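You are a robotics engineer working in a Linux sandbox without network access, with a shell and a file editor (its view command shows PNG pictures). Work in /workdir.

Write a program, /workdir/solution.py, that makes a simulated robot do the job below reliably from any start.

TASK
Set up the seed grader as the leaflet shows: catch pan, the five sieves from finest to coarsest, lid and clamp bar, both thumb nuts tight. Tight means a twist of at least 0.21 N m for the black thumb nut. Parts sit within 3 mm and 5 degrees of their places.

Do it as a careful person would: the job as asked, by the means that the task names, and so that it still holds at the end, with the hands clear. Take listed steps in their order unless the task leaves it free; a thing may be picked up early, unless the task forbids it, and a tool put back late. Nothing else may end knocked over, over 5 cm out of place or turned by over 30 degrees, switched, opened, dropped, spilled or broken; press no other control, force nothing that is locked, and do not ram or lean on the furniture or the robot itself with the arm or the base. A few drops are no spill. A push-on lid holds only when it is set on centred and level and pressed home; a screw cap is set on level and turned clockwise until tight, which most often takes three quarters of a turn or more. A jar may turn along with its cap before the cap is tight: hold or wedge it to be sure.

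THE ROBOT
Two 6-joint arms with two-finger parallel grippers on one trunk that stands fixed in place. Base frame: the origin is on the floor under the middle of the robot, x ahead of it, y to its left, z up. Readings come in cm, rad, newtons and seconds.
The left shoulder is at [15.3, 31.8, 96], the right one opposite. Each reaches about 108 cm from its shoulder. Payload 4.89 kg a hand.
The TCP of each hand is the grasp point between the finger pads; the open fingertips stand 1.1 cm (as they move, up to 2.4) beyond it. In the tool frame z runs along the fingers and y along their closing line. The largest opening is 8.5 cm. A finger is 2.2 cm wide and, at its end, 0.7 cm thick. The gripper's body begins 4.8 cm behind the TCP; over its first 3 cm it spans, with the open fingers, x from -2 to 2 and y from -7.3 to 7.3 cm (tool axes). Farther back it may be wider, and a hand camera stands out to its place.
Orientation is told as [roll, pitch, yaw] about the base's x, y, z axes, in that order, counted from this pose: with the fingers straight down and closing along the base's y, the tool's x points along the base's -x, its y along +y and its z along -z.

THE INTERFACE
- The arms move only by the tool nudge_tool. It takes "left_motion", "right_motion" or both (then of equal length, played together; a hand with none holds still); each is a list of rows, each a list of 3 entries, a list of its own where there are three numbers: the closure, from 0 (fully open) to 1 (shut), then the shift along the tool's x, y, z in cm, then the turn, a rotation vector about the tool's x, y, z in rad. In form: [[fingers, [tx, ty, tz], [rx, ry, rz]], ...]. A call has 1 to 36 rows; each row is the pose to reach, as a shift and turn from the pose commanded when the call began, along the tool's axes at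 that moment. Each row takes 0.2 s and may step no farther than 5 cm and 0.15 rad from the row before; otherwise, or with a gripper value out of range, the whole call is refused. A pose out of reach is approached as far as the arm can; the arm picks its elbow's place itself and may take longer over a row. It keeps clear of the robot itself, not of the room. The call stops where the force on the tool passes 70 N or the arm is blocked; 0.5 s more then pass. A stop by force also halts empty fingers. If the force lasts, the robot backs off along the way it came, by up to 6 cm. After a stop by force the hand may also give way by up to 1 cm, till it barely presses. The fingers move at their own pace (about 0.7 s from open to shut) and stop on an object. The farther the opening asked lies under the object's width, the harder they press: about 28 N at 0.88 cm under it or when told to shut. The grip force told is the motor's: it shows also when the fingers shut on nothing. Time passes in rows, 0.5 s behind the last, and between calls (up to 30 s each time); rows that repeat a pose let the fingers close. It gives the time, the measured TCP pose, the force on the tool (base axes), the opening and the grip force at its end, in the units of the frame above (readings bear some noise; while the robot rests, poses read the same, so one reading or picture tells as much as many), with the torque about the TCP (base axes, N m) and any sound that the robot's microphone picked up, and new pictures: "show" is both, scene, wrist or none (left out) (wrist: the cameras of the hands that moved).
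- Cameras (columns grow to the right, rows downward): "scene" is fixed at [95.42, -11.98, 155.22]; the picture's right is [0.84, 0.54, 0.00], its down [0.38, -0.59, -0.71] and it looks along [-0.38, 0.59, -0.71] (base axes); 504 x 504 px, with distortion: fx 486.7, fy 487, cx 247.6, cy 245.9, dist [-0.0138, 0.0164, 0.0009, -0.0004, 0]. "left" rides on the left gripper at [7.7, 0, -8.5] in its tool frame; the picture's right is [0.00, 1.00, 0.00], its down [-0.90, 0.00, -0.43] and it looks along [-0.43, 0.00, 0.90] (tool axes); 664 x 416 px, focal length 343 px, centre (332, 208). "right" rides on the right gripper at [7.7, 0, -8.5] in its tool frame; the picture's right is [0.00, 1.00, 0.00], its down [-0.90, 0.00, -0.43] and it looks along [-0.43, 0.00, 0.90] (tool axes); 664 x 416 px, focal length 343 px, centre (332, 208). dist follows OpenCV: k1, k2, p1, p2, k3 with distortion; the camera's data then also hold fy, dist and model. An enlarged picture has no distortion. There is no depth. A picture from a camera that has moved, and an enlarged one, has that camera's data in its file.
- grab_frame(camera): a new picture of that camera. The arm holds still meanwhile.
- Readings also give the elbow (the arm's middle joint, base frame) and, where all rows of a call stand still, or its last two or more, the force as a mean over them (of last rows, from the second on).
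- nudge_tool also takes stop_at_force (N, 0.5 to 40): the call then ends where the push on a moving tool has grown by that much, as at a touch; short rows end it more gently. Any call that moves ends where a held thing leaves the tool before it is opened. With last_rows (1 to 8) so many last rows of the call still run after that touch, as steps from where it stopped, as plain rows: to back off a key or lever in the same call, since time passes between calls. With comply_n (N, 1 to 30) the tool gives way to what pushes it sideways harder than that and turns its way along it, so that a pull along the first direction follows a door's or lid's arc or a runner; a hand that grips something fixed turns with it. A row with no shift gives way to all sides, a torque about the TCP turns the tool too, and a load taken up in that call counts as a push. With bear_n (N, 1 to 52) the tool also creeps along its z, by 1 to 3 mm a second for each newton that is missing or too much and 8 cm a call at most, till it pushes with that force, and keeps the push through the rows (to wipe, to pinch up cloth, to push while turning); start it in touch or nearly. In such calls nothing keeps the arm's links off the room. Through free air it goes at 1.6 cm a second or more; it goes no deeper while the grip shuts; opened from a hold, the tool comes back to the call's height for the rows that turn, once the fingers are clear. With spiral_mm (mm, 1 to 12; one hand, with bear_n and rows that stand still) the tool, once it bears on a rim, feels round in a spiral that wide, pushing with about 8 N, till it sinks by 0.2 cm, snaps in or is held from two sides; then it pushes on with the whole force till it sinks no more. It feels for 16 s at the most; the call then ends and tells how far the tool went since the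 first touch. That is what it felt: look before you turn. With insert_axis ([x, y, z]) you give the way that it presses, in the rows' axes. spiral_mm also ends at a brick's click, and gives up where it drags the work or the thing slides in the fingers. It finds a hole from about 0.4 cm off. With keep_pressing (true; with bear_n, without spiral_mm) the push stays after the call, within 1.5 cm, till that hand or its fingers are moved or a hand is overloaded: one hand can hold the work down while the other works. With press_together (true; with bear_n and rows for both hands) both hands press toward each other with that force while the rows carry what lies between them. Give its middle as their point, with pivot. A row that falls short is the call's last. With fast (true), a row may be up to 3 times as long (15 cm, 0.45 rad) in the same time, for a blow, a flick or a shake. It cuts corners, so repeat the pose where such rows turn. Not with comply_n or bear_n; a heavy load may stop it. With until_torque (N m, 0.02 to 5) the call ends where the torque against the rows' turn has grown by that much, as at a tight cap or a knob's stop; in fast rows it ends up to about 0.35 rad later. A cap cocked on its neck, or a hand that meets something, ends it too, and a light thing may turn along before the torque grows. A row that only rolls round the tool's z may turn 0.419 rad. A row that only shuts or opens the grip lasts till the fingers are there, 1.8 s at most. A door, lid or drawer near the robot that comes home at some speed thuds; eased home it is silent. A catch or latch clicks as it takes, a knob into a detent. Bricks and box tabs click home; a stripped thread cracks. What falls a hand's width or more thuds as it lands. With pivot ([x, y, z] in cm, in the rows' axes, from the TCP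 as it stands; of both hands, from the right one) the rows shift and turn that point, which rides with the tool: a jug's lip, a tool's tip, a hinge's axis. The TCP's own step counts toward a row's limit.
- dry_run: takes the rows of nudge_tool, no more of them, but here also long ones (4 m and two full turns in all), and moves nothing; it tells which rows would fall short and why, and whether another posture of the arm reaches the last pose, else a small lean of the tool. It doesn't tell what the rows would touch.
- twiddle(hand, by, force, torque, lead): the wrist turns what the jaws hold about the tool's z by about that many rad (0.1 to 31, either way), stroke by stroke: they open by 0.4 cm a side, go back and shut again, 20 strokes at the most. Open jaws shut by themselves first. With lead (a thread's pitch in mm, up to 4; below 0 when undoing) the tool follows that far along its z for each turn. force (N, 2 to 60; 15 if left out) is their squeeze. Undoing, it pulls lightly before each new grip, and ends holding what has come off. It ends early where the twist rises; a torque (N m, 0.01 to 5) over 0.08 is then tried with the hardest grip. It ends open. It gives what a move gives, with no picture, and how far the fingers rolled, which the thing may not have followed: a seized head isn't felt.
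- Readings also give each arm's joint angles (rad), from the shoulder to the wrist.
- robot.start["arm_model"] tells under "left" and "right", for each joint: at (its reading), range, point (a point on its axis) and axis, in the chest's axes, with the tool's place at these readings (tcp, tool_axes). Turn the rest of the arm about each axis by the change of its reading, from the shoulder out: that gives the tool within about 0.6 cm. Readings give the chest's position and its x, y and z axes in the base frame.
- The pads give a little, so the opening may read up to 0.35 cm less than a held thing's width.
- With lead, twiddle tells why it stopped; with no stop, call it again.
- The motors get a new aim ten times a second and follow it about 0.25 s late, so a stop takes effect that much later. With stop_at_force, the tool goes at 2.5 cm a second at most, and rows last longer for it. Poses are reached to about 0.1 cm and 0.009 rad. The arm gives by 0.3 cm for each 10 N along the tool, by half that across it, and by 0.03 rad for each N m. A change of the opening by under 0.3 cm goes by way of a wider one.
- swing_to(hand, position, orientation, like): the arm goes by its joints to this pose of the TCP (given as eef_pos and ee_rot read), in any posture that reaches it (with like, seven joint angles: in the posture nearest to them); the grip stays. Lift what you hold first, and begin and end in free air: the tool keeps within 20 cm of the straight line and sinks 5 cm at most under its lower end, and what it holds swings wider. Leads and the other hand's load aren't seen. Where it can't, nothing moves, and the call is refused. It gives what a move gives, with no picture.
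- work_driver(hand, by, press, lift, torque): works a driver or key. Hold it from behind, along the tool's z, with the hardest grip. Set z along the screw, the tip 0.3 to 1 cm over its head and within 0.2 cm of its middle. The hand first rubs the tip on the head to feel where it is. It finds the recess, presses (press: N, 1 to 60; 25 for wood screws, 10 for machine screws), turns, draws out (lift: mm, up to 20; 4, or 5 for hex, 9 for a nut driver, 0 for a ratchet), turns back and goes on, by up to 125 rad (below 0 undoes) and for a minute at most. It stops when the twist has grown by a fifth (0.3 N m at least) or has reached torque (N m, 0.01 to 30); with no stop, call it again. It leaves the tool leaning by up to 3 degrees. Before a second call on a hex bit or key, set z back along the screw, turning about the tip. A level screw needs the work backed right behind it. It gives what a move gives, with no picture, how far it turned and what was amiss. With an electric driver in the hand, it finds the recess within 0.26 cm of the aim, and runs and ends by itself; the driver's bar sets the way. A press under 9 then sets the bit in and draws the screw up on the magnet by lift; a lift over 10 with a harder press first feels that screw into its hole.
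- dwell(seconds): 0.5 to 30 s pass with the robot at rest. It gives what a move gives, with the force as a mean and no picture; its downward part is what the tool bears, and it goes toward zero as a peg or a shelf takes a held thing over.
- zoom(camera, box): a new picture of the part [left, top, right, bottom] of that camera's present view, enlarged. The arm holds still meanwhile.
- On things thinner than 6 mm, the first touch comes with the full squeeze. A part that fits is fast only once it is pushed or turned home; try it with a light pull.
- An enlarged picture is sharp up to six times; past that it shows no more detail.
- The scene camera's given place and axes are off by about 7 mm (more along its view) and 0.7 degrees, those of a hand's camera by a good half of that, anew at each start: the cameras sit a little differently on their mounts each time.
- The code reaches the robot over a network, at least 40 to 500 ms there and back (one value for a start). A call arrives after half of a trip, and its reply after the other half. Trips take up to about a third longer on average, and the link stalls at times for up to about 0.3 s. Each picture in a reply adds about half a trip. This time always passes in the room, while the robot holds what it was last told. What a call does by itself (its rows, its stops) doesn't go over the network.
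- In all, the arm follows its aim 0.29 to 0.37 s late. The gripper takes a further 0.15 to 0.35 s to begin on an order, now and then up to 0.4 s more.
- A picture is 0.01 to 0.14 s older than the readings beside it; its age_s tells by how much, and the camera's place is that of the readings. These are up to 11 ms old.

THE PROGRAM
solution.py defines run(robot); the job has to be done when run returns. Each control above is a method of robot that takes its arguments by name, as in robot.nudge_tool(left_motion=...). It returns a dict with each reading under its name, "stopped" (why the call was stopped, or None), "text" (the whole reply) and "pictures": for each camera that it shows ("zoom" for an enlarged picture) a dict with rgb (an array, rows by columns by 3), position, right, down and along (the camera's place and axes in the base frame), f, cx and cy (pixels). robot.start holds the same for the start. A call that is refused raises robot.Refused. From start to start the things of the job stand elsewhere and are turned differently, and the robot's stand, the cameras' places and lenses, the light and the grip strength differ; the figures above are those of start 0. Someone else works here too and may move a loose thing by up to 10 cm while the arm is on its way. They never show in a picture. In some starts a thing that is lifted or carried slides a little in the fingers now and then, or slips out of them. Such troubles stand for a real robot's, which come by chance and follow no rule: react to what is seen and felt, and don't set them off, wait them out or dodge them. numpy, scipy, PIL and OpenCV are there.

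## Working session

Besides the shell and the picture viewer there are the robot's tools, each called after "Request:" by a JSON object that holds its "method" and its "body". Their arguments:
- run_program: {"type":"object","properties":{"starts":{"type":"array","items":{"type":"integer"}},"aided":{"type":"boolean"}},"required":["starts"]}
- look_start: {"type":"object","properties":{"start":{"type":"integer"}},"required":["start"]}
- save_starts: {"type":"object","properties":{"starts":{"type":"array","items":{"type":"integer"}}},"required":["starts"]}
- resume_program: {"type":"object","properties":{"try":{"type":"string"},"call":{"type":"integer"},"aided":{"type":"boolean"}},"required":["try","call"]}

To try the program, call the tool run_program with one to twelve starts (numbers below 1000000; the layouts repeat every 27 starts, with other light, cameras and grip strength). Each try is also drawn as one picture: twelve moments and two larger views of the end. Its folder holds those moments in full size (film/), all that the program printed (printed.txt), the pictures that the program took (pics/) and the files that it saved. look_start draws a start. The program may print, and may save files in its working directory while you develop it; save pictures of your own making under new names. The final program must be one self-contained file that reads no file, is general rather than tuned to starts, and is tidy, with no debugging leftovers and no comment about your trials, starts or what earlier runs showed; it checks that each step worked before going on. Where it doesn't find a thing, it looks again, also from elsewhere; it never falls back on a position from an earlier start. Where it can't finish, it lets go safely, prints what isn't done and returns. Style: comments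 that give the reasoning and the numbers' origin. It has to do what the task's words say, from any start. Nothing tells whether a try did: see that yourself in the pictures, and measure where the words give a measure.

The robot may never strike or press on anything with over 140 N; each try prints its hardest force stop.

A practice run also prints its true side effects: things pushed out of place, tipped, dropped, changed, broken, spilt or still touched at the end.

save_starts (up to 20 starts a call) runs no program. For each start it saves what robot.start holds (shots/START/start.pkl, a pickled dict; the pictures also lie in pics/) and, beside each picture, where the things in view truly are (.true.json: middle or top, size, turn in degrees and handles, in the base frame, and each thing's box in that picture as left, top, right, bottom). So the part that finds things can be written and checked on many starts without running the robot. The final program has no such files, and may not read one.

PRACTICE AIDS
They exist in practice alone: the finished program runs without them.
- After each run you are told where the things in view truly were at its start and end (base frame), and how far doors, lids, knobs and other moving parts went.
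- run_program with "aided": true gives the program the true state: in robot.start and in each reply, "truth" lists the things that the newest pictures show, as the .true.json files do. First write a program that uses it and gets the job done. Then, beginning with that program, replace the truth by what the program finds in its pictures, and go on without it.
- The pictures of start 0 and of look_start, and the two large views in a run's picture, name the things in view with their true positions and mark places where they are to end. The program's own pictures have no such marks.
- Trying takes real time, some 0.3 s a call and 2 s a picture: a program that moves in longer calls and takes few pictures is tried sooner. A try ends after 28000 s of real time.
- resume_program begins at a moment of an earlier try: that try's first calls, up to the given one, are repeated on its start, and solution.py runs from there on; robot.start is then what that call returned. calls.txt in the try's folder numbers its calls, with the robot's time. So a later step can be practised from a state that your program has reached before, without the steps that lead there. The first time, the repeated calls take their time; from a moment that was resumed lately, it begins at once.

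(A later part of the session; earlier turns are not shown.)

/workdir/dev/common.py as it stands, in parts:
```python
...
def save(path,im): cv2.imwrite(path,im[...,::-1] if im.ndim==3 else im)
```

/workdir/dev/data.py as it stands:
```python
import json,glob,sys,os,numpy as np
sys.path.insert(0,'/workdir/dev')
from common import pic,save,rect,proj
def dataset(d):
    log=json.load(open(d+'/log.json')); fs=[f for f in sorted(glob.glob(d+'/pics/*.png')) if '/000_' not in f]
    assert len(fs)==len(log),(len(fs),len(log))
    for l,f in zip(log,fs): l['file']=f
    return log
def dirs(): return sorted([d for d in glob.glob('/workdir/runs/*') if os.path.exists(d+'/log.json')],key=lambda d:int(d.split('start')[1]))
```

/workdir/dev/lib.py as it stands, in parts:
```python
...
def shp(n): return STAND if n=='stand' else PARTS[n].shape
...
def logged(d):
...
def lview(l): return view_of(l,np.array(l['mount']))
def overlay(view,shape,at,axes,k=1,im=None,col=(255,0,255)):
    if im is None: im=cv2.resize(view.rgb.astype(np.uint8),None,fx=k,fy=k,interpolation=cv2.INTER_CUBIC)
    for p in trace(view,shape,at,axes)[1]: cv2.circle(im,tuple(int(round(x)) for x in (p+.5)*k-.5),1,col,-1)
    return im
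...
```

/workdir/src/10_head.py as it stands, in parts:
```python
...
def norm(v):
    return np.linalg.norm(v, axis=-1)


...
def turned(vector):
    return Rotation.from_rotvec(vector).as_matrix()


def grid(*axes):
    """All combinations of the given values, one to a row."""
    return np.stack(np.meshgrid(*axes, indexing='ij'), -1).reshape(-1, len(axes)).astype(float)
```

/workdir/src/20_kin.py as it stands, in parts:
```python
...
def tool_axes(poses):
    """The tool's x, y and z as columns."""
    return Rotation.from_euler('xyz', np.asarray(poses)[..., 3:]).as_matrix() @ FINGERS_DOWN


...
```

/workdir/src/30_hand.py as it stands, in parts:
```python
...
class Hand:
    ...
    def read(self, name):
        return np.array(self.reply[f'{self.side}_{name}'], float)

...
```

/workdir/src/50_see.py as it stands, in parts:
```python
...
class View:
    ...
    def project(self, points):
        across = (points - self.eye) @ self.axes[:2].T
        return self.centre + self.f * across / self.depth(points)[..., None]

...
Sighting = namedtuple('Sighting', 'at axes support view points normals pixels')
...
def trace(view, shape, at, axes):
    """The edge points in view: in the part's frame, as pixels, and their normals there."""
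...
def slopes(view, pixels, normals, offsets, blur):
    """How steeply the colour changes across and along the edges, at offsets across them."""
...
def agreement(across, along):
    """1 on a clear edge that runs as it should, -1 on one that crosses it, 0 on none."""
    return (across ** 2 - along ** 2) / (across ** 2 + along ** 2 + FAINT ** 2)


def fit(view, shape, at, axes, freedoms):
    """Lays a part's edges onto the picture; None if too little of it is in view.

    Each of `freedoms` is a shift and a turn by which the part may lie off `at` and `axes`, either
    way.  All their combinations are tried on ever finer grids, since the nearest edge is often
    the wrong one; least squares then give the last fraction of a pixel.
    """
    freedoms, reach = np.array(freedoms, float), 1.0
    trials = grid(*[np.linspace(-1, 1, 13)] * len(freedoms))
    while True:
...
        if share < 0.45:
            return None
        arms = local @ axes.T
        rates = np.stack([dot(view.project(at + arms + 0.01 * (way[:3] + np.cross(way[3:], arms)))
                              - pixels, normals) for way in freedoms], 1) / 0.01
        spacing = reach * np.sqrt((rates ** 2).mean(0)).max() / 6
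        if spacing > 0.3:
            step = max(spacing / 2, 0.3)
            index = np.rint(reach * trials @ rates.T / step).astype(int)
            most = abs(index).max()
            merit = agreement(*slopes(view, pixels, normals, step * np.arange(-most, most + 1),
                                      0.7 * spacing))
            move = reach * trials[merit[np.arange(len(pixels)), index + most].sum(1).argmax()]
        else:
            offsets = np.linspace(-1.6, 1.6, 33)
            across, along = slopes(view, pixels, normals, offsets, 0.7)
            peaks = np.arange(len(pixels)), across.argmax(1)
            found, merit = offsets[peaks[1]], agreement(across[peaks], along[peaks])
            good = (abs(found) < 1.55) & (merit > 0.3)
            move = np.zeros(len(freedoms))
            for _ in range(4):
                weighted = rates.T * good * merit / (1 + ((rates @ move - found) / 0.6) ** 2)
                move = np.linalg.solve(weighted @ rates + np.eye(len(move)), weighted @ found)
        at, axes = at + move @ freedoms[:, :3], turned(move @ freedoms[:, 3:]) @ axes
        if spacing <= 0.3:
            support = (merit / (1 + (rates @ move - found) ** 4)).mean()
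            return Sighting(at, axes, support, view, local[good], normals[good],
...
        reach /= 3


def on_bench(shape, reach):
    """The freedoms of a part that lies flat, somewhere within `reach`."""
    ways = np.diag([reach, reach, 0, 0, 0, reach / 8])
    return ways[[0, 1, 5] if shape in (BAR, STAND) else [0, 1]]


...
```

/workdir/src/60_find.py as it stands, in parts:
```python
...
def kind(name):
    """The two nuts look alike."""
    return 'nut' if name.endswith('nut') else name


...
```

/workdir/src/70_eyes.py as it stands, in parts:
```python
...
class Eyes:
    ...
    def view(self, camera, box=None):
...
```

View /workdir/dev/t.png

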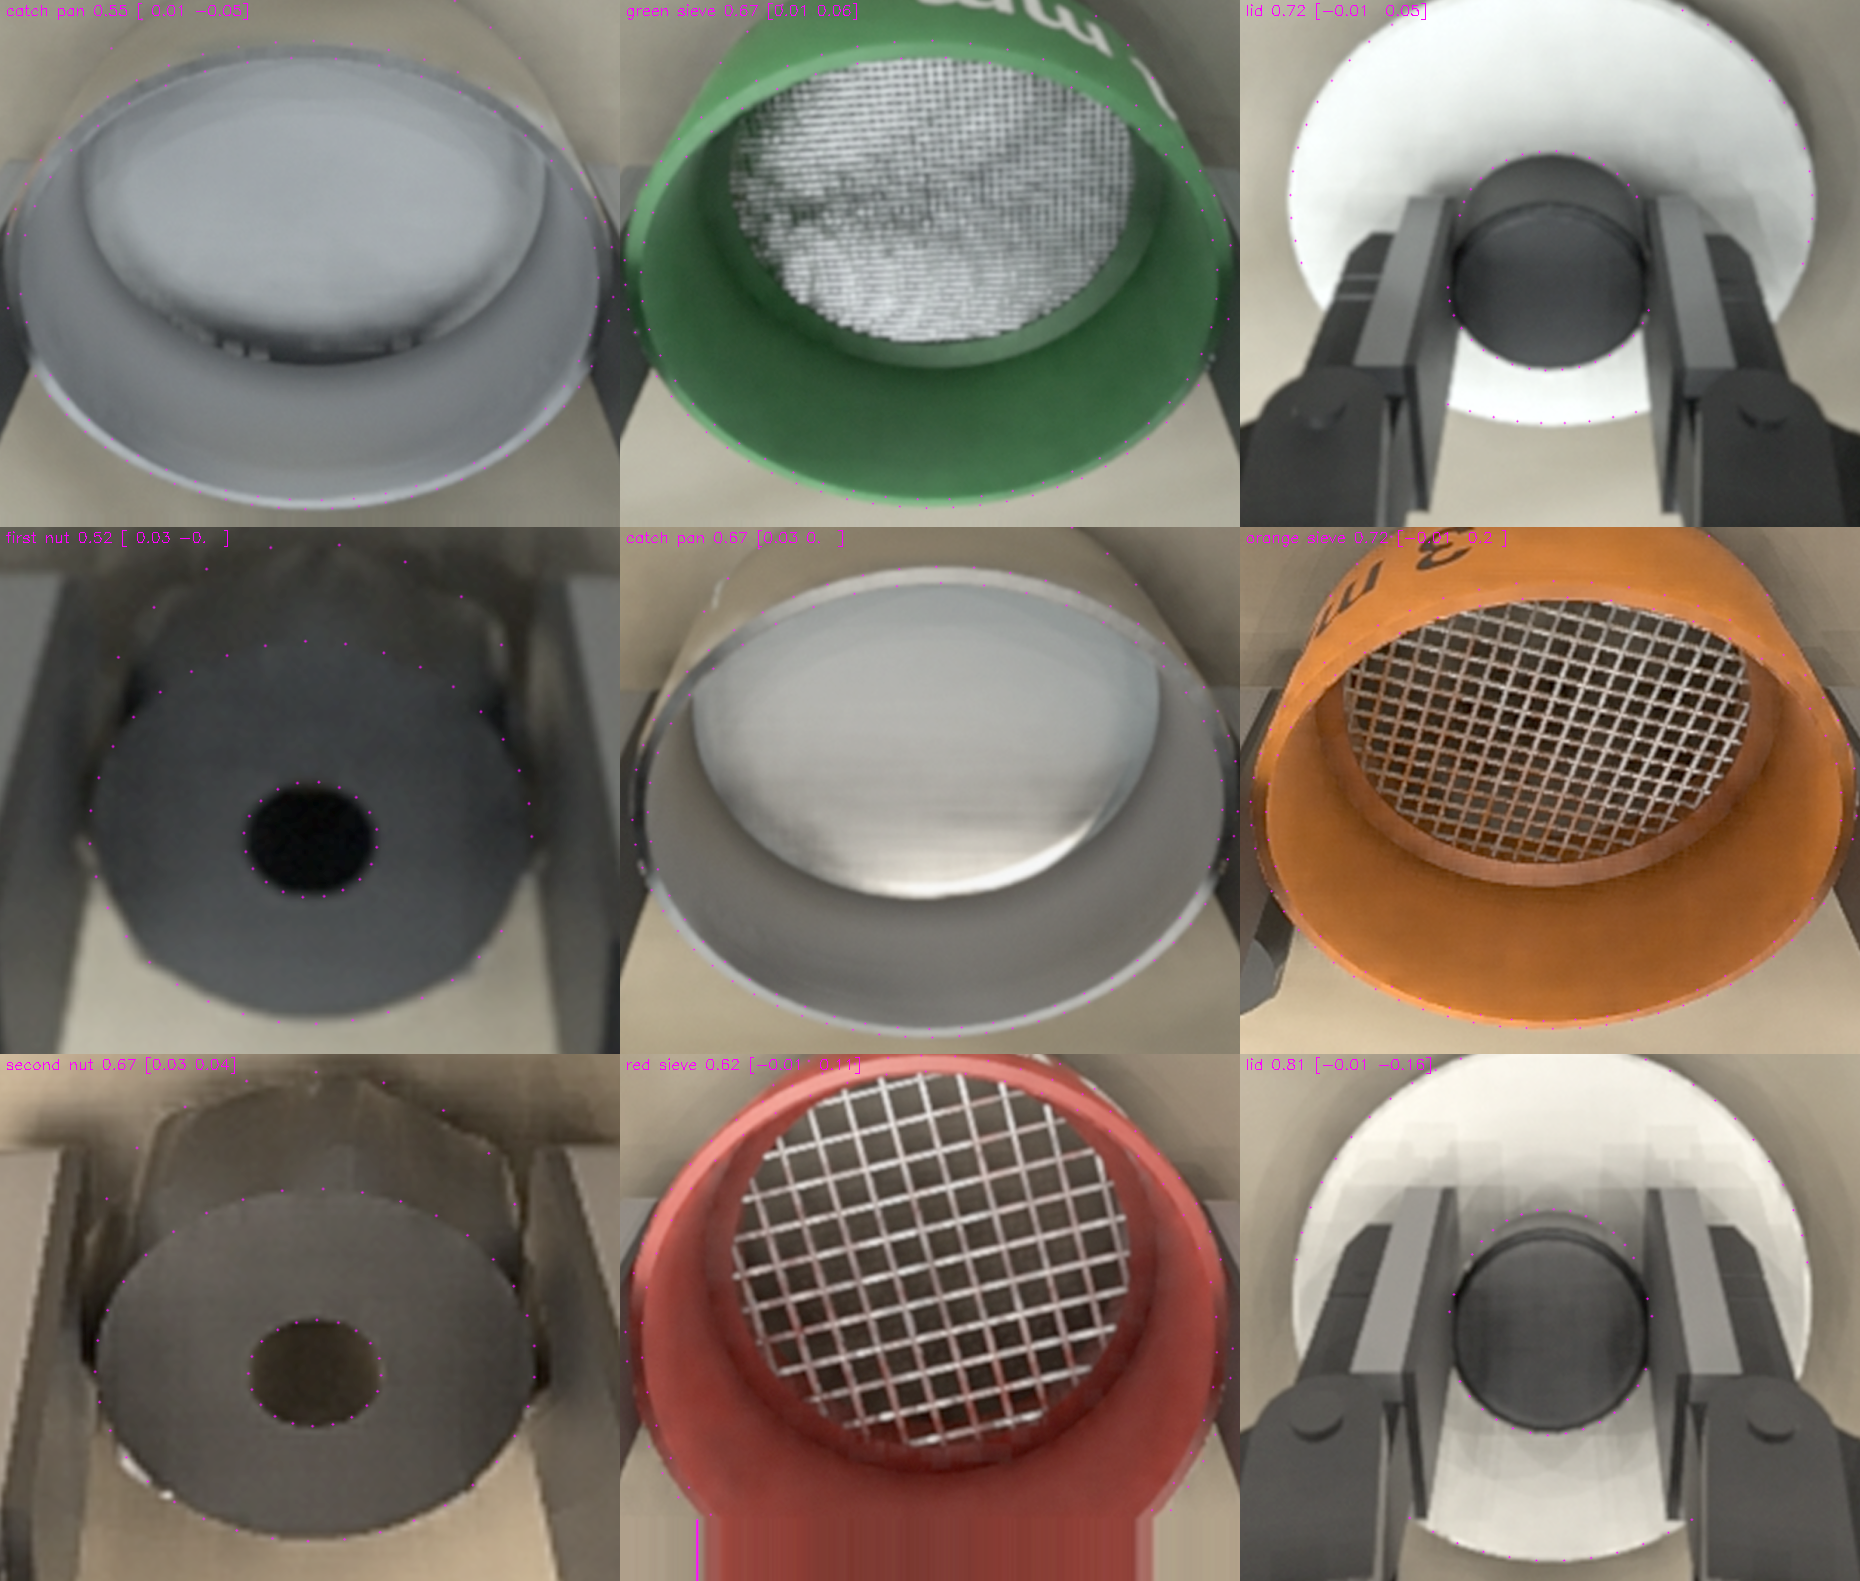

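```bash
cd /workdir && python3 - <<'EOF'
p='src/50_see.py'; s=open(p).read()
i=s.index('def fit('); j=s.index('def on_bench')
s=s[:i]+'''def fit(view, shape, at, axes, freedoms):
    """Lays a part's edges onto the picture; None if too little of it is in view.

    Each of `freedoms` is a shift and a turn by which the part may lie off `at` and `axes`, either
    way.  All their combinations are tried on ever finer grids, since the nearest edge is often
    the wrong one; least squares then give the last fraction of a pixel.
    """
    freedoms = np.array(freedoms, float)
    trials = grid(*[np.linspace(-1, 1, 13)] * len(freedoms))
    gone, span = np.zeros(len(freedoms)), np.inf        # span: pixels searched either way
    while True:
        local, pixels, normals, share = trace(view, shape, at, axes)
        if share < 0.45:
            return None
        arms = local @ axes.T
        rates = np.stack([dot(view.project(at + arms + 0.01 * (way[:3] + np.cross(way[3:], arms)))
                              - pixels, normals) for way in freedoms], 1) / 0.01
        _, gains, mixes = np.linalg.svd(rates / np.sqrt(len(rates)), full_matrices=False)
        span = min(span / 3, gains[0])
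        if span > 1.8:
            # What hardly shows, as a move along the line of sight, stays open till it does.
            moves = trials * (span / np.maximum(gains, span)) @ mixes
            moves = moves[abs(gone + moves).max(1) < 1.2]
            step = max(span / 12, 0.3)
            index = np.rint(moves @ rates.T / step).astype(int)
            most = abs(index).max()
            merit = agreement(*slopes(view, pixels, normals, step * np.arange(-most, most + 1),
                                      span / 9))
            move = moves[merit[np.arange(len(pixels)), index + most].sum(1).argmax()]
        else:
            offsets = np.linspace(-1.6, 1.6, 33)
            across, along = slopes(view, pixels, normals, offsets, 0.7)
            peaks = np.arange(len(pixels)), across.argmax(1)
            found, merit = offsets[peaks[1]], agreement(across[peaks], along[peaks])
            good = (abs(found) < 1.55) & (merit > 0.3)
            move = np.zeros(len(freedoms))
            for _ in range(4):
                weighted = rates.T * good * merit / (1 + ((rates @ move - found) / 0.6) ** 2)
                move = np.linalg.solve(weighted @ rates + np.eye(len(move)), weighted @ found)
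        gone = gone + move
        at, axes = at + move @ freedoms[:, :3], turned(move @ freedoms[:, 3:]) @ axes
        if span <= 1.8:
            support = (merit / (1 + (rates @ move - found) ** 4)).mean()
            return Sighting(at, axes, support, view, local[good], normals[good],
                            (pixels + found[:, None] * normals)[good])


'''+s[j:]
open(p,'w').write(s)
EOF
cat > dev/t_h2.py <<'EOF'
from lib import *
from collections import defaultdict
E=defaultdict(list)
for d in sorted(glob.glob('/workdir/runs/021_*')):
    L=logged(d); ref=None
    for i,l in enumerate(L):
        if l.get('tag')=='shut' and i+1<len(L) and L[i+1]['held']:
            n=L[i+1]['held'][0]; p=np.array(l['poses'][l['cam']]); q=l['loose'][n]; sh=shp(n)
            s=fit(lview(l),sh,np.array(q[:3]),turned(q[3]*UP),on_bench(sh,.4)); T=tool_axes(p); ref=((s.at-p[:3])@T,T.T@s.axes,s.support)
        elif l['held'] and l['cam']!='scene':
            p=l['held'][3]; T=tool_axes(p); a,A=p[:3]+T@ref[0],T@ref[1]; v=lview(l); Y=turned(p[5]*UP)
            W=np.array([(*Y[:,0],0,0,0),(*Y[:,1],0,0,0),(*UP,0,0,0),(0,0,0,*Y[:,1])])
            t=[np.array(t['centre']) for t in l['truth'] if kind(n) in t['name'] and norm(np.array(t['centre'])-a)<4][0]
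            out=[((t-a-A[:,2]*sh.height/2)@Y)]; sup=[]
            for r in ((.12,.12,0,0),(0,.12,1.3,0),(.6,.12,1.3,.25)):
                r=np.array(r); s=fit(v,sh,a,A,(W*r[:,None])[r>0]); out.append((t-s.at-s.axes[:,2]*sh.height/2)@Y); sup.append(s.support)
            E[n.split()[-1]].append(np.concatenate(out+[[ref[2]],sup]))
            if sh is not DISH or max(sup)>sup[0]+.1: print(d[-3:],l['n'],n[:6],round(np.degrees(p[4])),*out,np.array([ref[2],*sup]))
for k,e in E.items(): print(k,len(e),'\n',np.mean(e,0),'\n',np.std(e,0))
EOF
cd dev; time python3 t_h2.py
```

```text
rt1 34 catch  -10 [ 0.11 -0.01  0.  ] [ 0.12 -0.04  0.  ] [ 0.11 -0.02  0.1 ] [ 0.09 -0.02  0.1 ] [0.47 0.37 0.5  0.63]
rt1 37 catch  -10 [ 0.11 -0.1  -0.01] [ 0.06 -0.08 -0.01] [ 0.11 -0.08 -0.01] [ 0.06 -0.08 -0.  ] [0.47 0.51 0.5  0.66]
rt1 84 catch  -1 [-0.06 -0.06 -0.01] [-0.06 -0.07 -0.01] [-0.06 -0.05  0.06] [-0.06 -0.06  0.05] [0.39 0.36 0.57 0.63]
rt1 103 blue s 0 [-0.07 -0.04  0.04] [-0.06 -0.03  0.04] [-0.07 -0.04  0.08] [-0.07 -0.04  0.07] [0.46 0.55 0.7  0.74]
t12 34 catch  0 [-0.11 -0.1  -0.02] [-0.1  -0.06 -0.02] [-0.11 -0.06  0.  ] [-0.11 -0.06 -0.01] [0.58 0.5  0.56 0.63]
t12 121 yellow -1 [-0.12  0.01 -0.05] [-0.1  -0.02 -0.05] [-0.12 -0.03 -0.01] [-0.11 -0.03 -0.02] [0.63 0.53 0.68 0.76]
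t12 140 orange 0 [-0.07  0.01 -0.03] [-0.05  0.01 -0.03] [-0.07  0.01  0.02] [-0.06  0.01  0.  ] [0.55 0.47 0.67 0.73]
t16 84 catch  -6 [ 0.03 -0.08 -0.02] [ 0.05 -0.1  -0.02] [ 0.03 -0.1   0.07] [ 0.01 -0.1   0.07] [0.49 0.41 0.65 0.7 ]
t16 87 catch  -6 [ 0.05 -0.1  -0.02] [ 0.07 -0.09 -0.02] [ 0.05 -0.1   0.05] [ 0.03 -0.1   0.07] [0.49 0.37 0.58 0.67]
t16 106 blue s -8 [-0.   -0.03 -0.04] [ 0.   -0.05 -0.04] [-0.   -0.04  0.02] [-0.03 -0.04  0.03] [0.39 0.37 0.62 0.63]
t16 110 blue s -7 [-0.01 -0.01 -0.05] [ 0.   -0.06 -0.05] [-0.01 -0.04 -0.  ] [-0.03 -0.04  0.01] [0.39 0.36 0.51 0.61]
t16 130 green  0 [-0.01 -0.   -0.02] [-0.03  0.01 -0.02] [-0.01  0.01 -0.  ] [-0.04  0.   -0.  ] [0.57 0.44 0.52 0.66]
t16 152 green  -8 [ 0.03 -0.05  0.06] [ 0.02 -0.06  0.06] [ 0.03 -0.05  0.08] [-0.02 -0.04  0.1 ] [0.41 0.45 0.48 0.56]
t16 174 yellow -10 [ 0.02 -0.17  0.05] [ 0.   -0.07  0.05] [ 0.02 -0.06  0.06] [-0.02 -0.07  0.07] [0.39 0.53 0.61 0.68]
t16 178 yellow -10 [ 0.03 -0.1   0.01] [ 0.02 -0.09  0.01] [ 0.03 -0.06  0.04] [-0.03 -0.06  0.06] [0.39 0.5  0.53 0.71]
t16 196 orange -14 [ 0.02 -0.05  0.06] [-0.03 -0.06  0.06] [ 0.02 -0.05  0.06] [-0.04 -0.05  0.08] [0.5  0.53 0.44 0.68]
t16 199 orange -14 [ 0.07 -0.08 -0.  ] [ 0.04 -0.13 -0.  ] [ 0.07 -0.14 -0.04] [ 0.03 -0.11  0.03] [0.5  0.55 0.5  0.69]
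t16 222 red si 16 [-0.06  0.08  0.03] [-0.03  0.03  0.03] [-0.06  0.04  0.16] [-0.01  0.04  0.12] [0.61 0.57 0.67 0.82]
t16 226 red si 15 [-0.09  0.03  0.06] [-0.07  0.02  0.06] [-0.09  0.03  0.12] [-0.05  0.02  0.1 ] [0.61 0.61 0.68 0.72]
t16 244 lid 25 [-0.03  0.07  0.02] [-0.02  0.05  0.02] [-0.03  0.05  0.02] [-0.02  0.05  0.  ] [0.81 0.8  0.79 0.8 ]
t16 248 lid 26 [-0.08  0.04 -0.02] [-0.05 -0.   -0.02] [-0.08 -0.    0.  ] [-0.05 -0.   -0.03] [0.81 0.81 0.75 0.82]
t16 266 clamp  45 [-0.08 -0.02  0.06] [-0.06 -0.06  0.06] [-0.08 -0.06  0.05] [ 0.09 -0.05  0.4 ] [0.85 0.85 0.82 0.9 ]
t16 270 clamp  46 [-0.06 -0.12 -0.03] [-0.08 -0.13 -0.03] [-0.06 -0.13  0.02] [ 0.07 -0.13  0.23] [0.85 0.83 0.86 0.93]
rt2 105 blue s 8 [-0.1   0.12 -0.  ] [-0.09  0.12 -0.  ] [-0.1   0.12  0.03] [-0.1   0.12  0.02] [0.58 0.6  0.69 0.74]
rt2 144 blue s 0 [-0.07  0.12  0.05] [-0.1   0.15  0.05] [-0.07  0.15  0.05] [-0.1   0.15  0.06] [0.47 0.6  0.55 0.75]
rt2 190 yellow 10 [-0.03 -0.07 -0.01] [-0.02 -0.11 -0.01] [-0.03 -0.11  0.03] [-0.01 -0.11  0.01] [0.58 0.63 0.72 0.77]
rt2 194 yellow 11 [-0.05 -0.04 -0.03] [-0.15  0.06 -0.03] [-0.05 -0.05 -0.16] [-0.15  0.06  0.03] [0.58 0.55 0.37 0.76]
rt2 255 red si 0 [-0.14 -0.   -0.  ] [-0.13 -0.01 -0.  ] [-0.14 -0.01  0.04] [-0.14 -0.01  0.03] [0.71 0.59 0.71 0.78]
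rt2 259 red si 0 [-0.14  0.03 -0.  ] [-0.12  0.   -0.  ] [-0.14  0.01  0.06] [-0.12  0.01  0.04] [0.71 0.51 0.76 0.79]
rt2 277 lid 0 [-0.14 -0.04 -0.04] [-0.1  -0.05 -0.04] [-0.14 -0.03 -0.01] [-0.09 -0.05 -0.07] [0.73 0.74 0.63 0.75]
rt2 282 lid 0 [-0.13 -0.04 -0.03] [-0.11 -0.01 -0.03] [-0.13 -0.01 -0.02] [-0.07 -0.02 -0.09] [0.73 0.69 0.62 0.75]
rt2 300 clamp  35 [ 0.02 -0.1  -0.06] [ 0.02 -0.1  -0.06] [ 0.02 -0.1  -0.04] [ 0.15 -0.09  0.27] [0.85 0.75 0.74 0.89]
rt2 304 clamp  35 [ 0.01 -0.03  0.03] [-0.04 -0.05  0.03] [ 0.01 -0.04  0.17] [ 0.09 -0.04  0.35] [0.85 0.67 0.79 0.86]
rt2 322 first  6 [-0.   -0.01 -0.03] [ 0.02 -0.02 -0.03] [-0.   -0.02  0.  ] [-0.11 -0.02  0.15] [0.52 0.56 0.58 0.59]
rt2 326 first  8 [-0.01  0.   -0.02] [-0.09  0.18 -0.02] [-0.01  0.17 -0.12] [ 0.05  0.17 -0.19] [0.52 0.6  0.52 0.56]
rt3 54 catch  0 [0.01 0.03 0.  ] [0.03 0.04 0.  ] [0.01 0.04 0.03] [0.02 0.04 0.01] [0.66 0.56 0.61 0.66]
rt3 102 blue s -1 [-0.06  0.   -0.06] [-0.   -0.02 -0.06] [-0.06 -0.01  0.01] [-0.02 -0.01 -0.02] [0.61 0.43 0.64 0.72]
rt3 122 green  0 [ 0.04 -0.01  0.  ] [-0.   -0.02  0.  ] [ 0.04 -0.02  0.  ] [-0.01 -0.02  0.01] [0.61 0.5  0.51 0.7 ]
rt3 169 yellow -2 [-0.02 -0.06  0.02] [-0.03 -0.09  0.02] [-0.02 -0.08  0.03] [-0.07 -0.09  0.05] [0.7  0.59 0.59 0.75]
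rt3 236 red si -1 [-0.05 -0.05 -0.04] [ 0.01 -0.08 -0.04] [-0.05 -0.07  0.02] [ 0.   -0.08 -0.02] [0.77 0.64 0.68 0.74]
rt3 254 lid -2 [-0.06 -0.03 -0.03] [-0.06 -0.06 -0.03] [-0.06 -0.05 -0.06] [-0.   -0.04 -0.13] [0.74 0.62 0.65 0.8 ]
rt3 258 lid -2 [-0.05 -0.08 -0.01] [-0.06 -0.08 -0.01] [-0.05 -0.08 -0.04] [-0.01 -0.08 -0.08] [0.74 0.57 0.6  0.63]
rt3 276 clamp  -6 [-0.06 -0.05  0.03] [-0.05 -0.1   0.03] [-0.06 -0.09  0.04] [-0.08 -0.08  0.18] [0.71 0.67 0.65 0.64]
rt3 280 clamp  -7 [-0.06  0.01  0.06] [-0.03 -0.04  0.06] [-0.06 -0.04  0.07] [-0.05 -0.05  0.14] [0.71 0.77 0.68 0.78]
rt3 323 first  -16 [-0.14 -0.01  0.02] [-0.06 -0.02  0.02] [-0.14 -0.02  0.08] [-0.28 -0.02  0.18] [0.73 0.73 0.76 0.79]
rt3 327 first  -18 [-0.06 -0.01 -0.03] [-0.02  0.   -0.03] [-0.06  0.   -0.01] [-0.28 -0.    0.13] [0.73 0.63 0.65 0.7 ]
rt3 471 second 0 [-0.08 -0.03  0.02] [-0.06 -0.05  0.02] [-0.08 -0.05  0.04] [-0.13 -0.06  0.1 ] [0.68 0.7  0.72 0.73]
pan 16 
 [-0.02 -0.01 -0.   -0.02 -0.01 -0.   -0.02 -0.01  0.02 -0.02 -0.01  0.01  0.57  0.54  0.58  0.66] 
 [0.07 0.09 0.03 0.07 0.08 0.03 0.07 0.08 0.04 0.07 0.08 0.05 0.11 0.11 0.06 0.05]
sieve 50 
 [-0.05 -0.01  0.   -0.06 -0.02  0.   -0.05 -0.02  0.02 -0.06 -0.02  0.01  0.6   0.61  0.62  0.72] 
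 [0.06 0.06 0.04 0.06 0.06 0.04 0.06 0.06 0.05 0.05 0.06 0.04 0.11 0.1  0.09 0.05]
lid 6 
 [-0.08 -0.01 -0.02 -0.07 -0.03 -0.02 -0.08 -0.02 -0.02 -0.04 -0.02 -0.06  0.76  0.7   0.68  0.76] 
 [0.04 0.05 0.02 0.03 0.04 0.02 0.04 0.04 0.03 0.03 0.04 0.04 0.04 0.09 0.07 0.06]
bar 6 
 [-0.04 -0.05  0.01 -0.04 -0.08  0.01 -0.04 -0.08  0.05  0.05 -0.07  0.26  0.8   0.76  0.76  0.83] 
 [0.04 0.05 0.05 0.03 0.03 0.05 0.04 0.03 0.06 0.08 0.03 0.09 0.07 0.07 0.08 0.1 ]
nut 5 
 [-0.06 -0.01 -0.01 -0.04  0.02 -0.01 -0.06  0.02 -0.   -0.15  0.01  0.08  0.64  0.64  0.64  0.67] 
 [0.05 0.01 0.02 0.04 0.09 0.02 0.05 0.08 0.07 0.12 0.08 0.13 0.1  0.06 0.09 0.09]
real	0m15.195s
user	0m12.974s
sys	0m1.245s
```

```bash
cd /workdir/dev && cat > t_h.py <<'EOF'
from lib import *
ims=[]
for d,want in (('021_start2',(304,326,171)),('021_start3',(280,327,169)),('021_start16',(270,226)),('020_start1',(262,))):
    L=logged('/workdir/runs/'+d)
    for l in L:
        if l['n'] in want:
            v=lview(l); q=l['stand']; im=overlay(v,STAND,np.array(q[:3]),turned(q[3]*UP)); ims.append(im)
save('/workdir/dev/t.png',np.vstack([np.hstack(ims[i:i+3]) for i in range(0,9,3)]))
EOF
python3 t_h.py; awk '$1>=280 && $1<=306' ../runs/021_start3/dbg.txt | sed 's/  */ /g' | cut -c1-175;  awk '$1>=327 && $1<=365 || $1>=445 && $1<=460' ../runs/021_start3/dbg.txt | sed 's/  */ /g' | cut -c1-175
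```

```text
280 LOAD clamp bar [-0.16 0. 0.23] [0. 1.27 0. ] sup 0.46 TRUE-est [(array([ 0.16, 0.05, -0.29]), 1)]
281 r t 648.8 3 [ 84.85 -8.4 102.02 0. -0.14 1.39] e [-0.03 0.01 -0.02] F [ 0.7 -0.9 -0.7] T [-0.02 -0.03 -0.03] g 2.59 {'stop_at_force': 4.0} 
282 r t 652.8 24 [ 84.87 -8.45 100.01 -0. -0.14 1.39] e [-0.01 -0.05 -0. ] F [-0.1 -0.8 0.8] T [ 0. -0.05 -0.05] g 2.59 {'stop_at_force': 4.0} stopped in row 17 (right hand): 
283 r t 655.0 18 [ 84.87 -8.45 100.01 -0. -0.14 1.39] e [-0.01 -0.05 -0. ] F [-0.2 0.7 1.3] T [0.02 0.01 0.02] g 2.59 {'stop_at_force': 9.0} stopped in row 8 (right hand): the
284 r t 656.9 6 [ 84.89 -8.45 102. -0. -0.14 1.39] e [ 0.01 -0.04 -0.04] F [ 0.8 -0.1 -1.2] T [-0.01 0.03 -0.02] g 2.59 {'stop_at_force': 18.0} 
285 r t 658.0 2 [ 84.98 -8.45 102.03 -0. -0.14 1.39] e [-0.02 -0.04 -0.01] F [-1. 0. -1.5] T [0. 0. 0.01] g 2.59 {'stop_at_force': 4.0} 
286 r t 661.9 24 [ 84.89 -8.44 100. 0. -0.14 1.39] e [-0.11 -0.02 -0. ] F [0.9 0.3 1.1] T [ 0. 0.03 -0.02] g 2.59 {'stop_at_force': 4.0} stopped in row 17 (right hand): the fo
287 r t 663.9 18 [ 84.91 -8.44 100. 0. -0.14 1.39] e [-0.09 -0.02 -0. ] F [0.3 0.2 1.3] T [0.02 0.01 0. ] g 2.59 {'stop_at_force': 9.0} stopped in row 7 (right hand): the forc
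288 r t 665.8 6 [ 84.96 -8.44 101.98 0. -0.14 1.39] e [-0.04 -0.03 -0.06] F [-0.4 -0.9 -1.2] T [-0.02 0. -0.01] g 2.59 {'stop_at_force': 18.0} 
289 r t 666.9 2 [ 85.01 -8.35 102.02 0. -0.14 1.39] e [ 0.07 -0.05 -0.02] F [ 0. 0. -1.2] T [-0.01 0. -0.04] g 2.59 {'stop_at_force': 4.0} 
290 r t 668.5 24 [ 84.95 -8.34 101.81 0. -0.14 1.39] e [-0.02 -0.02 -0. ] F [0.6 0.1 0.8] T [-0.06 0.02 0.03] g 2.59 {'stop_at_force': 4.0} stopped in row 5 (right hand): the 
291 r t 670.6 36 [ 84.93 -8.34 101.81 0. -0.14 1.39] e [-0.04 -0.02 0. ] F [-0.2 -0.4 1.7] T [-0.01 0. 0.01] g 2.59 {'stop_at_force': 9.0} stopped in row 8 (right hand): the f
292 r t 671.6 1 [ 84.94 -8.34 101.96 0. -0.14 1.39] e [-0. -0.04 -0.08] F [ 0. 0.4 -0.7] T [ 0.03 -0.03 0. ] g 2.59 {'stop_at_force': 18.0} 
293 r t 672.7 2 [ 84.79 -8.32 102.08 0. -0.14 1.39] e [-0.03 -0.02 0.04] F [-0.7 -1. -1.2] T [0.04 0. 0.02] g 2.59 {'stop_at_force': 4.0} 
294 r t 674.3 25 [ 84.8 -8.34 101.8 0. -0.14 1.39] e [-0.01 -0.03 -0. ] F [0. 0. 0.6] T [ 0.04 0. -0.01] g 2.59 {'stop_at_force': 4.0} stopped in row 5 (right hand): the force
295 r t 676.3 36 [ 84.78 -8.34 101.8 0. -0.14 1.39] e [-0.03 -0.03 -0. ] F [ 0. 0.9 -0.1] T [0.06 0. 0.03] g 2.59 {'stop_at_force': 9.0} stopped in row 7 (right hand): the for
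296 r t 677.2 1 [ 84.76 -8.24 101.97 0. -0.14 1.39] e [-0.06 0.06 -0.07] F [ 0.1 0. -0.6] T [ 0.01 0.05 -0.01] g 2.59 {'stop_at_force': 18.0} 
297 r t 678.4 2 [ 84.77 -8.35 102.03 0. -0.14 1.39] e [ 0.01 0.06 -0.01] F [ 0.1 0.1 -1.4] T [-0.02 -0.01 0.03] g 2.59 {'stop_at_force': 4.0} 
298 r t 680.9 24 [ 84.8 -8.47 101. 0. -0.14 1.39] e [ 0.03 -0.08 0. ] F [ 0.8 -1.1 -1.7] T [-0.02 -0.02 -0.03] g 2.59 {'stop_at_force': 4.0} stopped in row 10 (right hand): th
299 r t 685.7 28 [84.79 -8.5 99.6 -0. -0.15 1.39] e [ 0.03 -0.1 0. ] F [ 1.2 -0.1 1. ] T [-0.01 0.01 -0.01] g 2.59 {'stop_at_force': 9.0} stopped in row 21 (right hand): the f
300 r t 687.8 7 [ 84.78 -8.46 101.86 0. -0.14 1.4 ] e [ 0.02 -0.05 -0.18] F [ 2.2 -3.5 -3.6] T [-0.01 -0.07 0.17] g 2.59 {'stop_at_force': 18.0} 
301 r t 688.9 2 [ 84.77 -8.44 102.04 0.01 -0.14 1.39] e [-0.05 0.07 0. ] F [ 0. 0.3 -0.9] T [-0.04 -0.01 0. ] g 2.59 {'stop_at_force': 4.0} 
302 r t 694.2 25 [84.83 -8.48 99.14 -0. -0.14 1.39] e [ 0.01 0.02 -0. ] F [0.6 0.8 1.5] T [-0.09 0.03 0. ] g 2.59 {'stop_at_force': 4.0} stopped in row 24 (right hand): the fo
303 r t 696.5 10 [84.84 -8.5 99.14 -0. -0.14 1.39] e [0.02 0. 0. ] F [0.3 0.9 0.7] T [-0.04 -0.01 0. ] g 2.59 {'stop_at_force': 9.0} stopped in row 8 (right hand): the force o
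304 r t 698.8 8 [ 84.81 -8.45 102.01 -0. -0.14 1.39] e [-0.01 0.06 -0.03] F [ 0. -0.3 -1.2] T [-0.02 -0.02 0.01] g 2.59 {'stop_at_force': 18.0} 
305 r t 699.9 2 [ 84.93 -8.44 101.94 -0. -0.14 1.39] e [-0.01 0.07 -0.1 ] F [ 0.6 -0.7 -1.2] T [ 0. -0.02 -0.04] g 2.59 {'stop_at_force': 4.0} 
306 r t 705.0 24 [84.9 -8.46 99.12 -0. -0.14 1.39] e [-0.04 0.04 -0. ] F [-0.7 0.9 0.1] T [-0.07 -0.03 0.02] g 2.59 {'stop_at_force': 4.0} stopped in row 23 (right hand): the 
327 LOAD first nut [ 0.45 0. -0.25] [ 0. -1.48 -0. ] sup 0.5 TRUE-est [(array([-0.13, 0.04, 0.04]), 2)]
328 r t 741.4 5 [ 85.87 -2.69 102.75 -0. -0.28 1.6 ] e [-0.09 -0.02 -0.03] F [-0.1 0. 0.6] T [ 0. -0.01 -0.02] g 3.17 {'stop_at_force': 4.0} 
329 r t 743.7 11 [ 85.95 -2.71 102.16 -0. -0.28 1.6 ] e [ 0.01 -0.03 -0. ] F [-0.8 -0.6 0. ] T [ 0.01 -0.01 0.01] g 3.17 {'stop_at_force': 4.0} stopped in row 8 (right hand): 
330 r t 746.0 12 [ 85.94 -2.68 102.13 -0. -0.28 1.6 ] e [ 0. -0.01 -0. ] F [-0.1 0.1 0.4] T [-0.01 -0.01 0. ] g 3.17 {'stop_at_force': 9.0} stopped in row 8 (right hand): the 
331 r t 747.1 2 [ 85.99 -2.68 102.81 -0. -0.28 1.6 ] e [ 0.03 -0.01 0.03] F [0.2 0.2 0.6] T [0.01 0. 0.03] g 3.17 {'stop_at_force': 18.0} 
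332 r t 748.2 2 [ 86.08 -2.69 102.77 0. -0.27 1.61] e [-0. -0.02 -0.01] F [-0.7 0.2 -1.3] T [ 0.03 0.01 -0.01] g 3.17 {'stop_at_force': 4.0} 
333 r t 750.4 11 [ 86.07 -2.71 102.14 0. -0.27 1.61] e [-0.01 -0.04 -0. ] F [-0.6 -0.8 0.4] T [-0.02 0.01 0. ] g 3.17 {'stop_at_force': 4.0} stopped in row 8 (right hand): the
334 r t 752.4 12 [ 86.08 -2.71 102.14 -0. -0.28 1.61] e [-0. -0.04 -0. ] F [-0.6 0.1 0.1] T [ 0. -0.01 -0.04] g 3.17 {'stop_at_force': 9.0} stopped in row 7 (right hand): the 
335 r t 753.5 2 [ 86.16 -2.68 102.73 0. -0.28 1.61] e [ 0.08 -0.01 -0.05] F [ 0. -0.2 0.1] T [ 0.01 -0.02 -0.02] g 3.17 {'stop_at_force': 18.0} 
336 r t 754.7 2 [ 86.07 -2.61 102.73 0. -0.28 1.6 ] e [ 0.05 -0.05 -0.05] F [ 0.4 0.4 -0.2] T [ 0. 0.03 -0.01] g 3.17 {'stop_at_force': 4.0} 
337 r t 757.0 11 [ 86.01 -2.59 102.08 0. -0.28 1.6 ] e [-0.03 -0.01 -0. ] F [ 0.3 0.6 -0.2] T [0.03 0.04 0.02] g 3.17 {'stop_at_force': 4.0} stopped in row 9 (right hand): the
338 r t 760.1 11 [ 85.99 -2.49 101.5 -0. -0.28 1.61] e [-0.04 0.08 0. ] F [1.6 1.6 0.9] T [-0.03 0.02 -0.01] g 3.17 {'stop_at_force': 9.0} stopped in row 11 (right hand): the 
339 r t 761.2 2 [ 85.99 -2.49 101.5 -0. -0.28 1.61] e [-0.04 0.08 0. ] F [ 0.8 0.8 -0.4] T [-0.01 0.03 0.05] g 3.17 
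340 r t 762.2 1 [ 85.99 -2.49 101.5 -0. -0.28 1.61] e [-0.05 0.07 0.02] F [0.2 0.9 0.5] T [ 0.02 0.03 -0.01] g 3.17 
341 r t 768.9 30 [ 85.96 -2.44 101.45 0. -0.28 -0.73] e [-0.08 0.12 0.07] F [3.2 5.8 2.1] T [-0.02 0.07 0.08] g 3.17 {'until_torque': 0.25} 
342 r t 770.6 1 [ 85.97 -2.4 101.46 0. -0.28 -0.73] e [-0.07 0.16 0.08] F [-0.4 0.2 -1. ] T [-0.02 -0.02 0.01] g 4.58 
344 r t 779.9 39 [ 85.98 -2.56 101.39 0. -0.28 1.6 ] e [-0.06 -0. -0.05] F [-1. -0.4 -0.5] T [ 0. -0.02 0. ] g 4.58 {'stop_at_force': 7.0} 
345 r t 781.4 1 [ 86. -2.57 101.39 0. -0.28 1.6 ] e [-0.01 -0.01 -0.02] F [ 1.2 -0.5 0.3] T [-0.06 -0.02 -0.03] g 3.07 
346 r t 782.5 2 [ 86. -2.57 101.39 0. -0.28 1.6 ] e [-0.01 -0.01 -0.02] F [ 0.6 -0.9 0. ] T [ 0.02 -0.03 0. ] g 3.07 
347 r t 783.4 1 [ 86. -2.57 101.39 0. -0.28 1.6 ] e [-0.02 0. -0.03] F [ 1.6 0.3 -0.5] T [-0.02 -0.01 0.04] g 3.07 
348 r t 790.1 30 [ 85.93 -2.41 101.35 0. -0.28 -0.73] e [-0.09 0.16 0.04] F [-0.7 6.5 0.3] T [-0.03 0.04 0.04] g 3.07 {'until_torque': 0.25} 
349 r t 791.8 1 [ 85.93 -2.4 101.35 0. -0.28 -0.73] e [-0.09 0.17 0.04] F [ 0. -0.9 0.1] T [-0.01 -0.01 0.02] g 4.64 
351 r t 801.1 39 [ 86.04 -2.58 101.37 0. -0.28 1.61] e [ 0.02 -0.01 -0. ] F [-0.3 0.2 0.5] T [-0.02 0.03 0. ] g 4.64 {'stop_at_force': 7.0} 
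352 r t 802.6 1 [ 86. -2.6 101.37 0. -0.28 1.6 ] e [-0.03 -0.02 -0. ] F [0.9 0. 0. ] T [-0.01 0.06 0.03] g 3.18 
353 r t 803.7 2 [ 86. -2.6 101.37 0. -0.28 1.6 ] e [-0.03 -0.02 -0. ] F [ 0.4 -0.2 -0.2] T [-0.01 0.05 -0.01] g 3.18 
354 r t 804.6 1 [ 86. -2.6 101.37 0. -0.28 1.6 ] e [-0.04 -0.02 0. ] F [-0.2 0.3 0.5] T [-0.01 0. -0.03] g 3.18 
355 r t 811.3 30 [ 85.92 -2.37 101.32 0. -0.28 -0.74] e [-0.12 0.21 0.06] F [-2.3 2.8 2.8] T [ 0.2 -0.04 0.02] g 3.18 {'until_torque': 0.25} 
356 r t 813.2 1 [ 85.91 -2.37 101.32 0. -0.28 -0.74] e [-0.13 0.21 0.06] F [-0.4 0.3 0.7] T [-0.01 0.01 -0.03] g 4.61 
358 r t 822.5 39 [ 86. -2.53 101.33 0. -0.28 1.6 ] e [-0.04 0.05 0.01] F [-1. -0.1 -0.3] T [0. 0.01 0. ] g 4.61 {'stop_at_force': 7.0} 
359 r t 824.0 1 [ 86. -2.56 101.34 0. -0.28 1.6 ] e [-0.02 -0.01 0.02] F [-1. -0.3 0.7] T [-0.02 0. 0. ] g 3.12 
360 r t 825.1 2 [ 86. -2.56 101.34 0. -0.28 1.6 ] e [-0.02 -0.01 0.02] F [-1.6 -0.4 0.3] T [ 0. 0.01 -0.01] g 3.12 
361 r t 826.0 1 [ 85.99 -2.56 101.34 -0. -0.28 1.61] e [-0. 0. 0.01] F [-0.6 -0.1 0.3] T [ 0.02 -0.01 -0.01] g 3.12 
362 r t 832.7 30 [ 85.93 -2.4 101.29 0. -0.28 -0.73] e [-0.06 0.16 0.06] F [-3.3 3.5 -0.1] T [ 0.18 -0.06 0.02] g 3.12 {'until_torque': 0.25} 
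363 r t 834.5 1 [ 85.92 -2.4 101.28 0. -0.28 -0.73] e [-0.07 0.16 0.05] F [-0.5 -0.7 1.3] T [-0.02 0. -0.03] g 4.63 
365 r t 843.7 39 [ 85.97 -2.64 101.18 0. -0.28 1.6 ] e [-0.02 -0.08 -0.11] F [-0.5 -0.2 -0.7] T [ 0.03 -0.01 0.03] g 4.63 {'stop_at_force': 7.0} 
445 r t 1084.2 1 [ 86.15 -2.58 100.96 0. -0.28 1.6 ] e [-0.01 -0.02 -0.03] F [0.1 1. 0.9] T [0.01 0.1 0.02] g 3.16 
446 r t 1090.9 30 [ 86.1 -2.39 100.93 -0. -0.27 -0.73] e [-0.06 0.17 0.04] F [-5.6 2. 0. ] T [ 0.16 -0.04 0.05] g 3.11 {'until_torque': 0.25} 
447 r t 1093.0 1 [ 86.09 -2.39 100.93 0. -0.27 -0.74] e [-0.07 0.17 0.04] F [-0.6 0.6 -0.5] T [0.01 0. 0.01] g 4.63 
449 r t 1102.3 39 [ 86.16 -2.57 100.92 -0. -0.28 1.6 ] e [ 0. -0.01 -0.03] F [ 0.6 -0.4 -1.2] T [ 0. -0.03 -0.01] g 4.63 {'stop_at_force': 7.0} 
450 r t 1103.6 1 [ 86.14 -2.57 100.94 -0. -0.28 1.6 ] e [-0.02 -0.01 0.01] F [ 0.3 -0.1 0.2] T [0. 0.02 0. ] g 3.21 
451 r t 1104.7 2 [ 86.14 -2.57 100.94 -0. -0.28 1.6 ] e [-0.02 -0.01 0.01] F [-0.1 0.6 -1. ] T [ 0.02 0.01 -0.02] g 3.21 
452 r t 1105.6 1 [ 86.14 -2.57 100.94 -0. -0.28 1.6 ] e [-0.02 -0.02 0.04] F [0.4 0.1 0. ] T [-0.02 -0.02 -0.02] g 3.21 
453 r t 1108.3 30 [ 86.12 -2.49 100.94 0.01 -0.28 1.06] e [0. 0. 0.] F [-0.5 0. 0. ] T [ 0.01 -0.04 -0.24] g 3.07 {'until_torque': 0.25} stopped in row 9 (right hand): the tor
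454 r t 1109.7 3 [ 86.12 -2.49 100.94 0. -0.28 1.03] e [0. 0. 0.] F [ 1.2 -0.8 0.2] T [0.19 0.16 0.11] g 3.07 
455 r t 1111.0 3 [ 86.12 -2.49 100.94 0. -0.28 0.98] e [0. 0. 0.] F [0.4 0.7 1.4] T [0.22 0.16 0.22] g 3.07 
456 r t 1112.3 3 [ 86.12 -2.49 100.93 0. -0.28 0.93] e [ 0. 0. -0.01] F [-0.3 0.9 1.1] T [-0.21 -0.2 0.26] g 3.07 
457 r t 1113.6 3 [ 86.11 -2.48 100.93 0. -0.28 0.89] e [-0.01 0.01 -0.01] F [ 3.2 -1.7 0.8] T [0.07 0. 0.32] g 3.07 
458 r t 1114.9 3 [ 86.11 -2.47 100.93 0. -0.28 0.83] e [-0.01 0.02 -0.01] F [ 2.9 -1.4 0. ] T [0.03 0.01 0.37] g 3.11 
459 r t 1116.2 1 [ 86.11 -2.47 100.93 0. -0.28 0.82] e [-0.01 0.02 -0.01] F [-0.2 -0.2 -0.1] T [-0.02 0. 0.01] g 4.62 
459 PLAN second nut right 0 0.0 None
460 r t 1118.9 9 [ 86.2 -2.29 104.51 0.01 -0.28 0.82] e [ 0.02 -0.01 -0.02] F [ 0.3 -0.5 -0.6] T [-0.01 0.03 0.03] g 4.62 {'stop_at_force': 7.0} 
```

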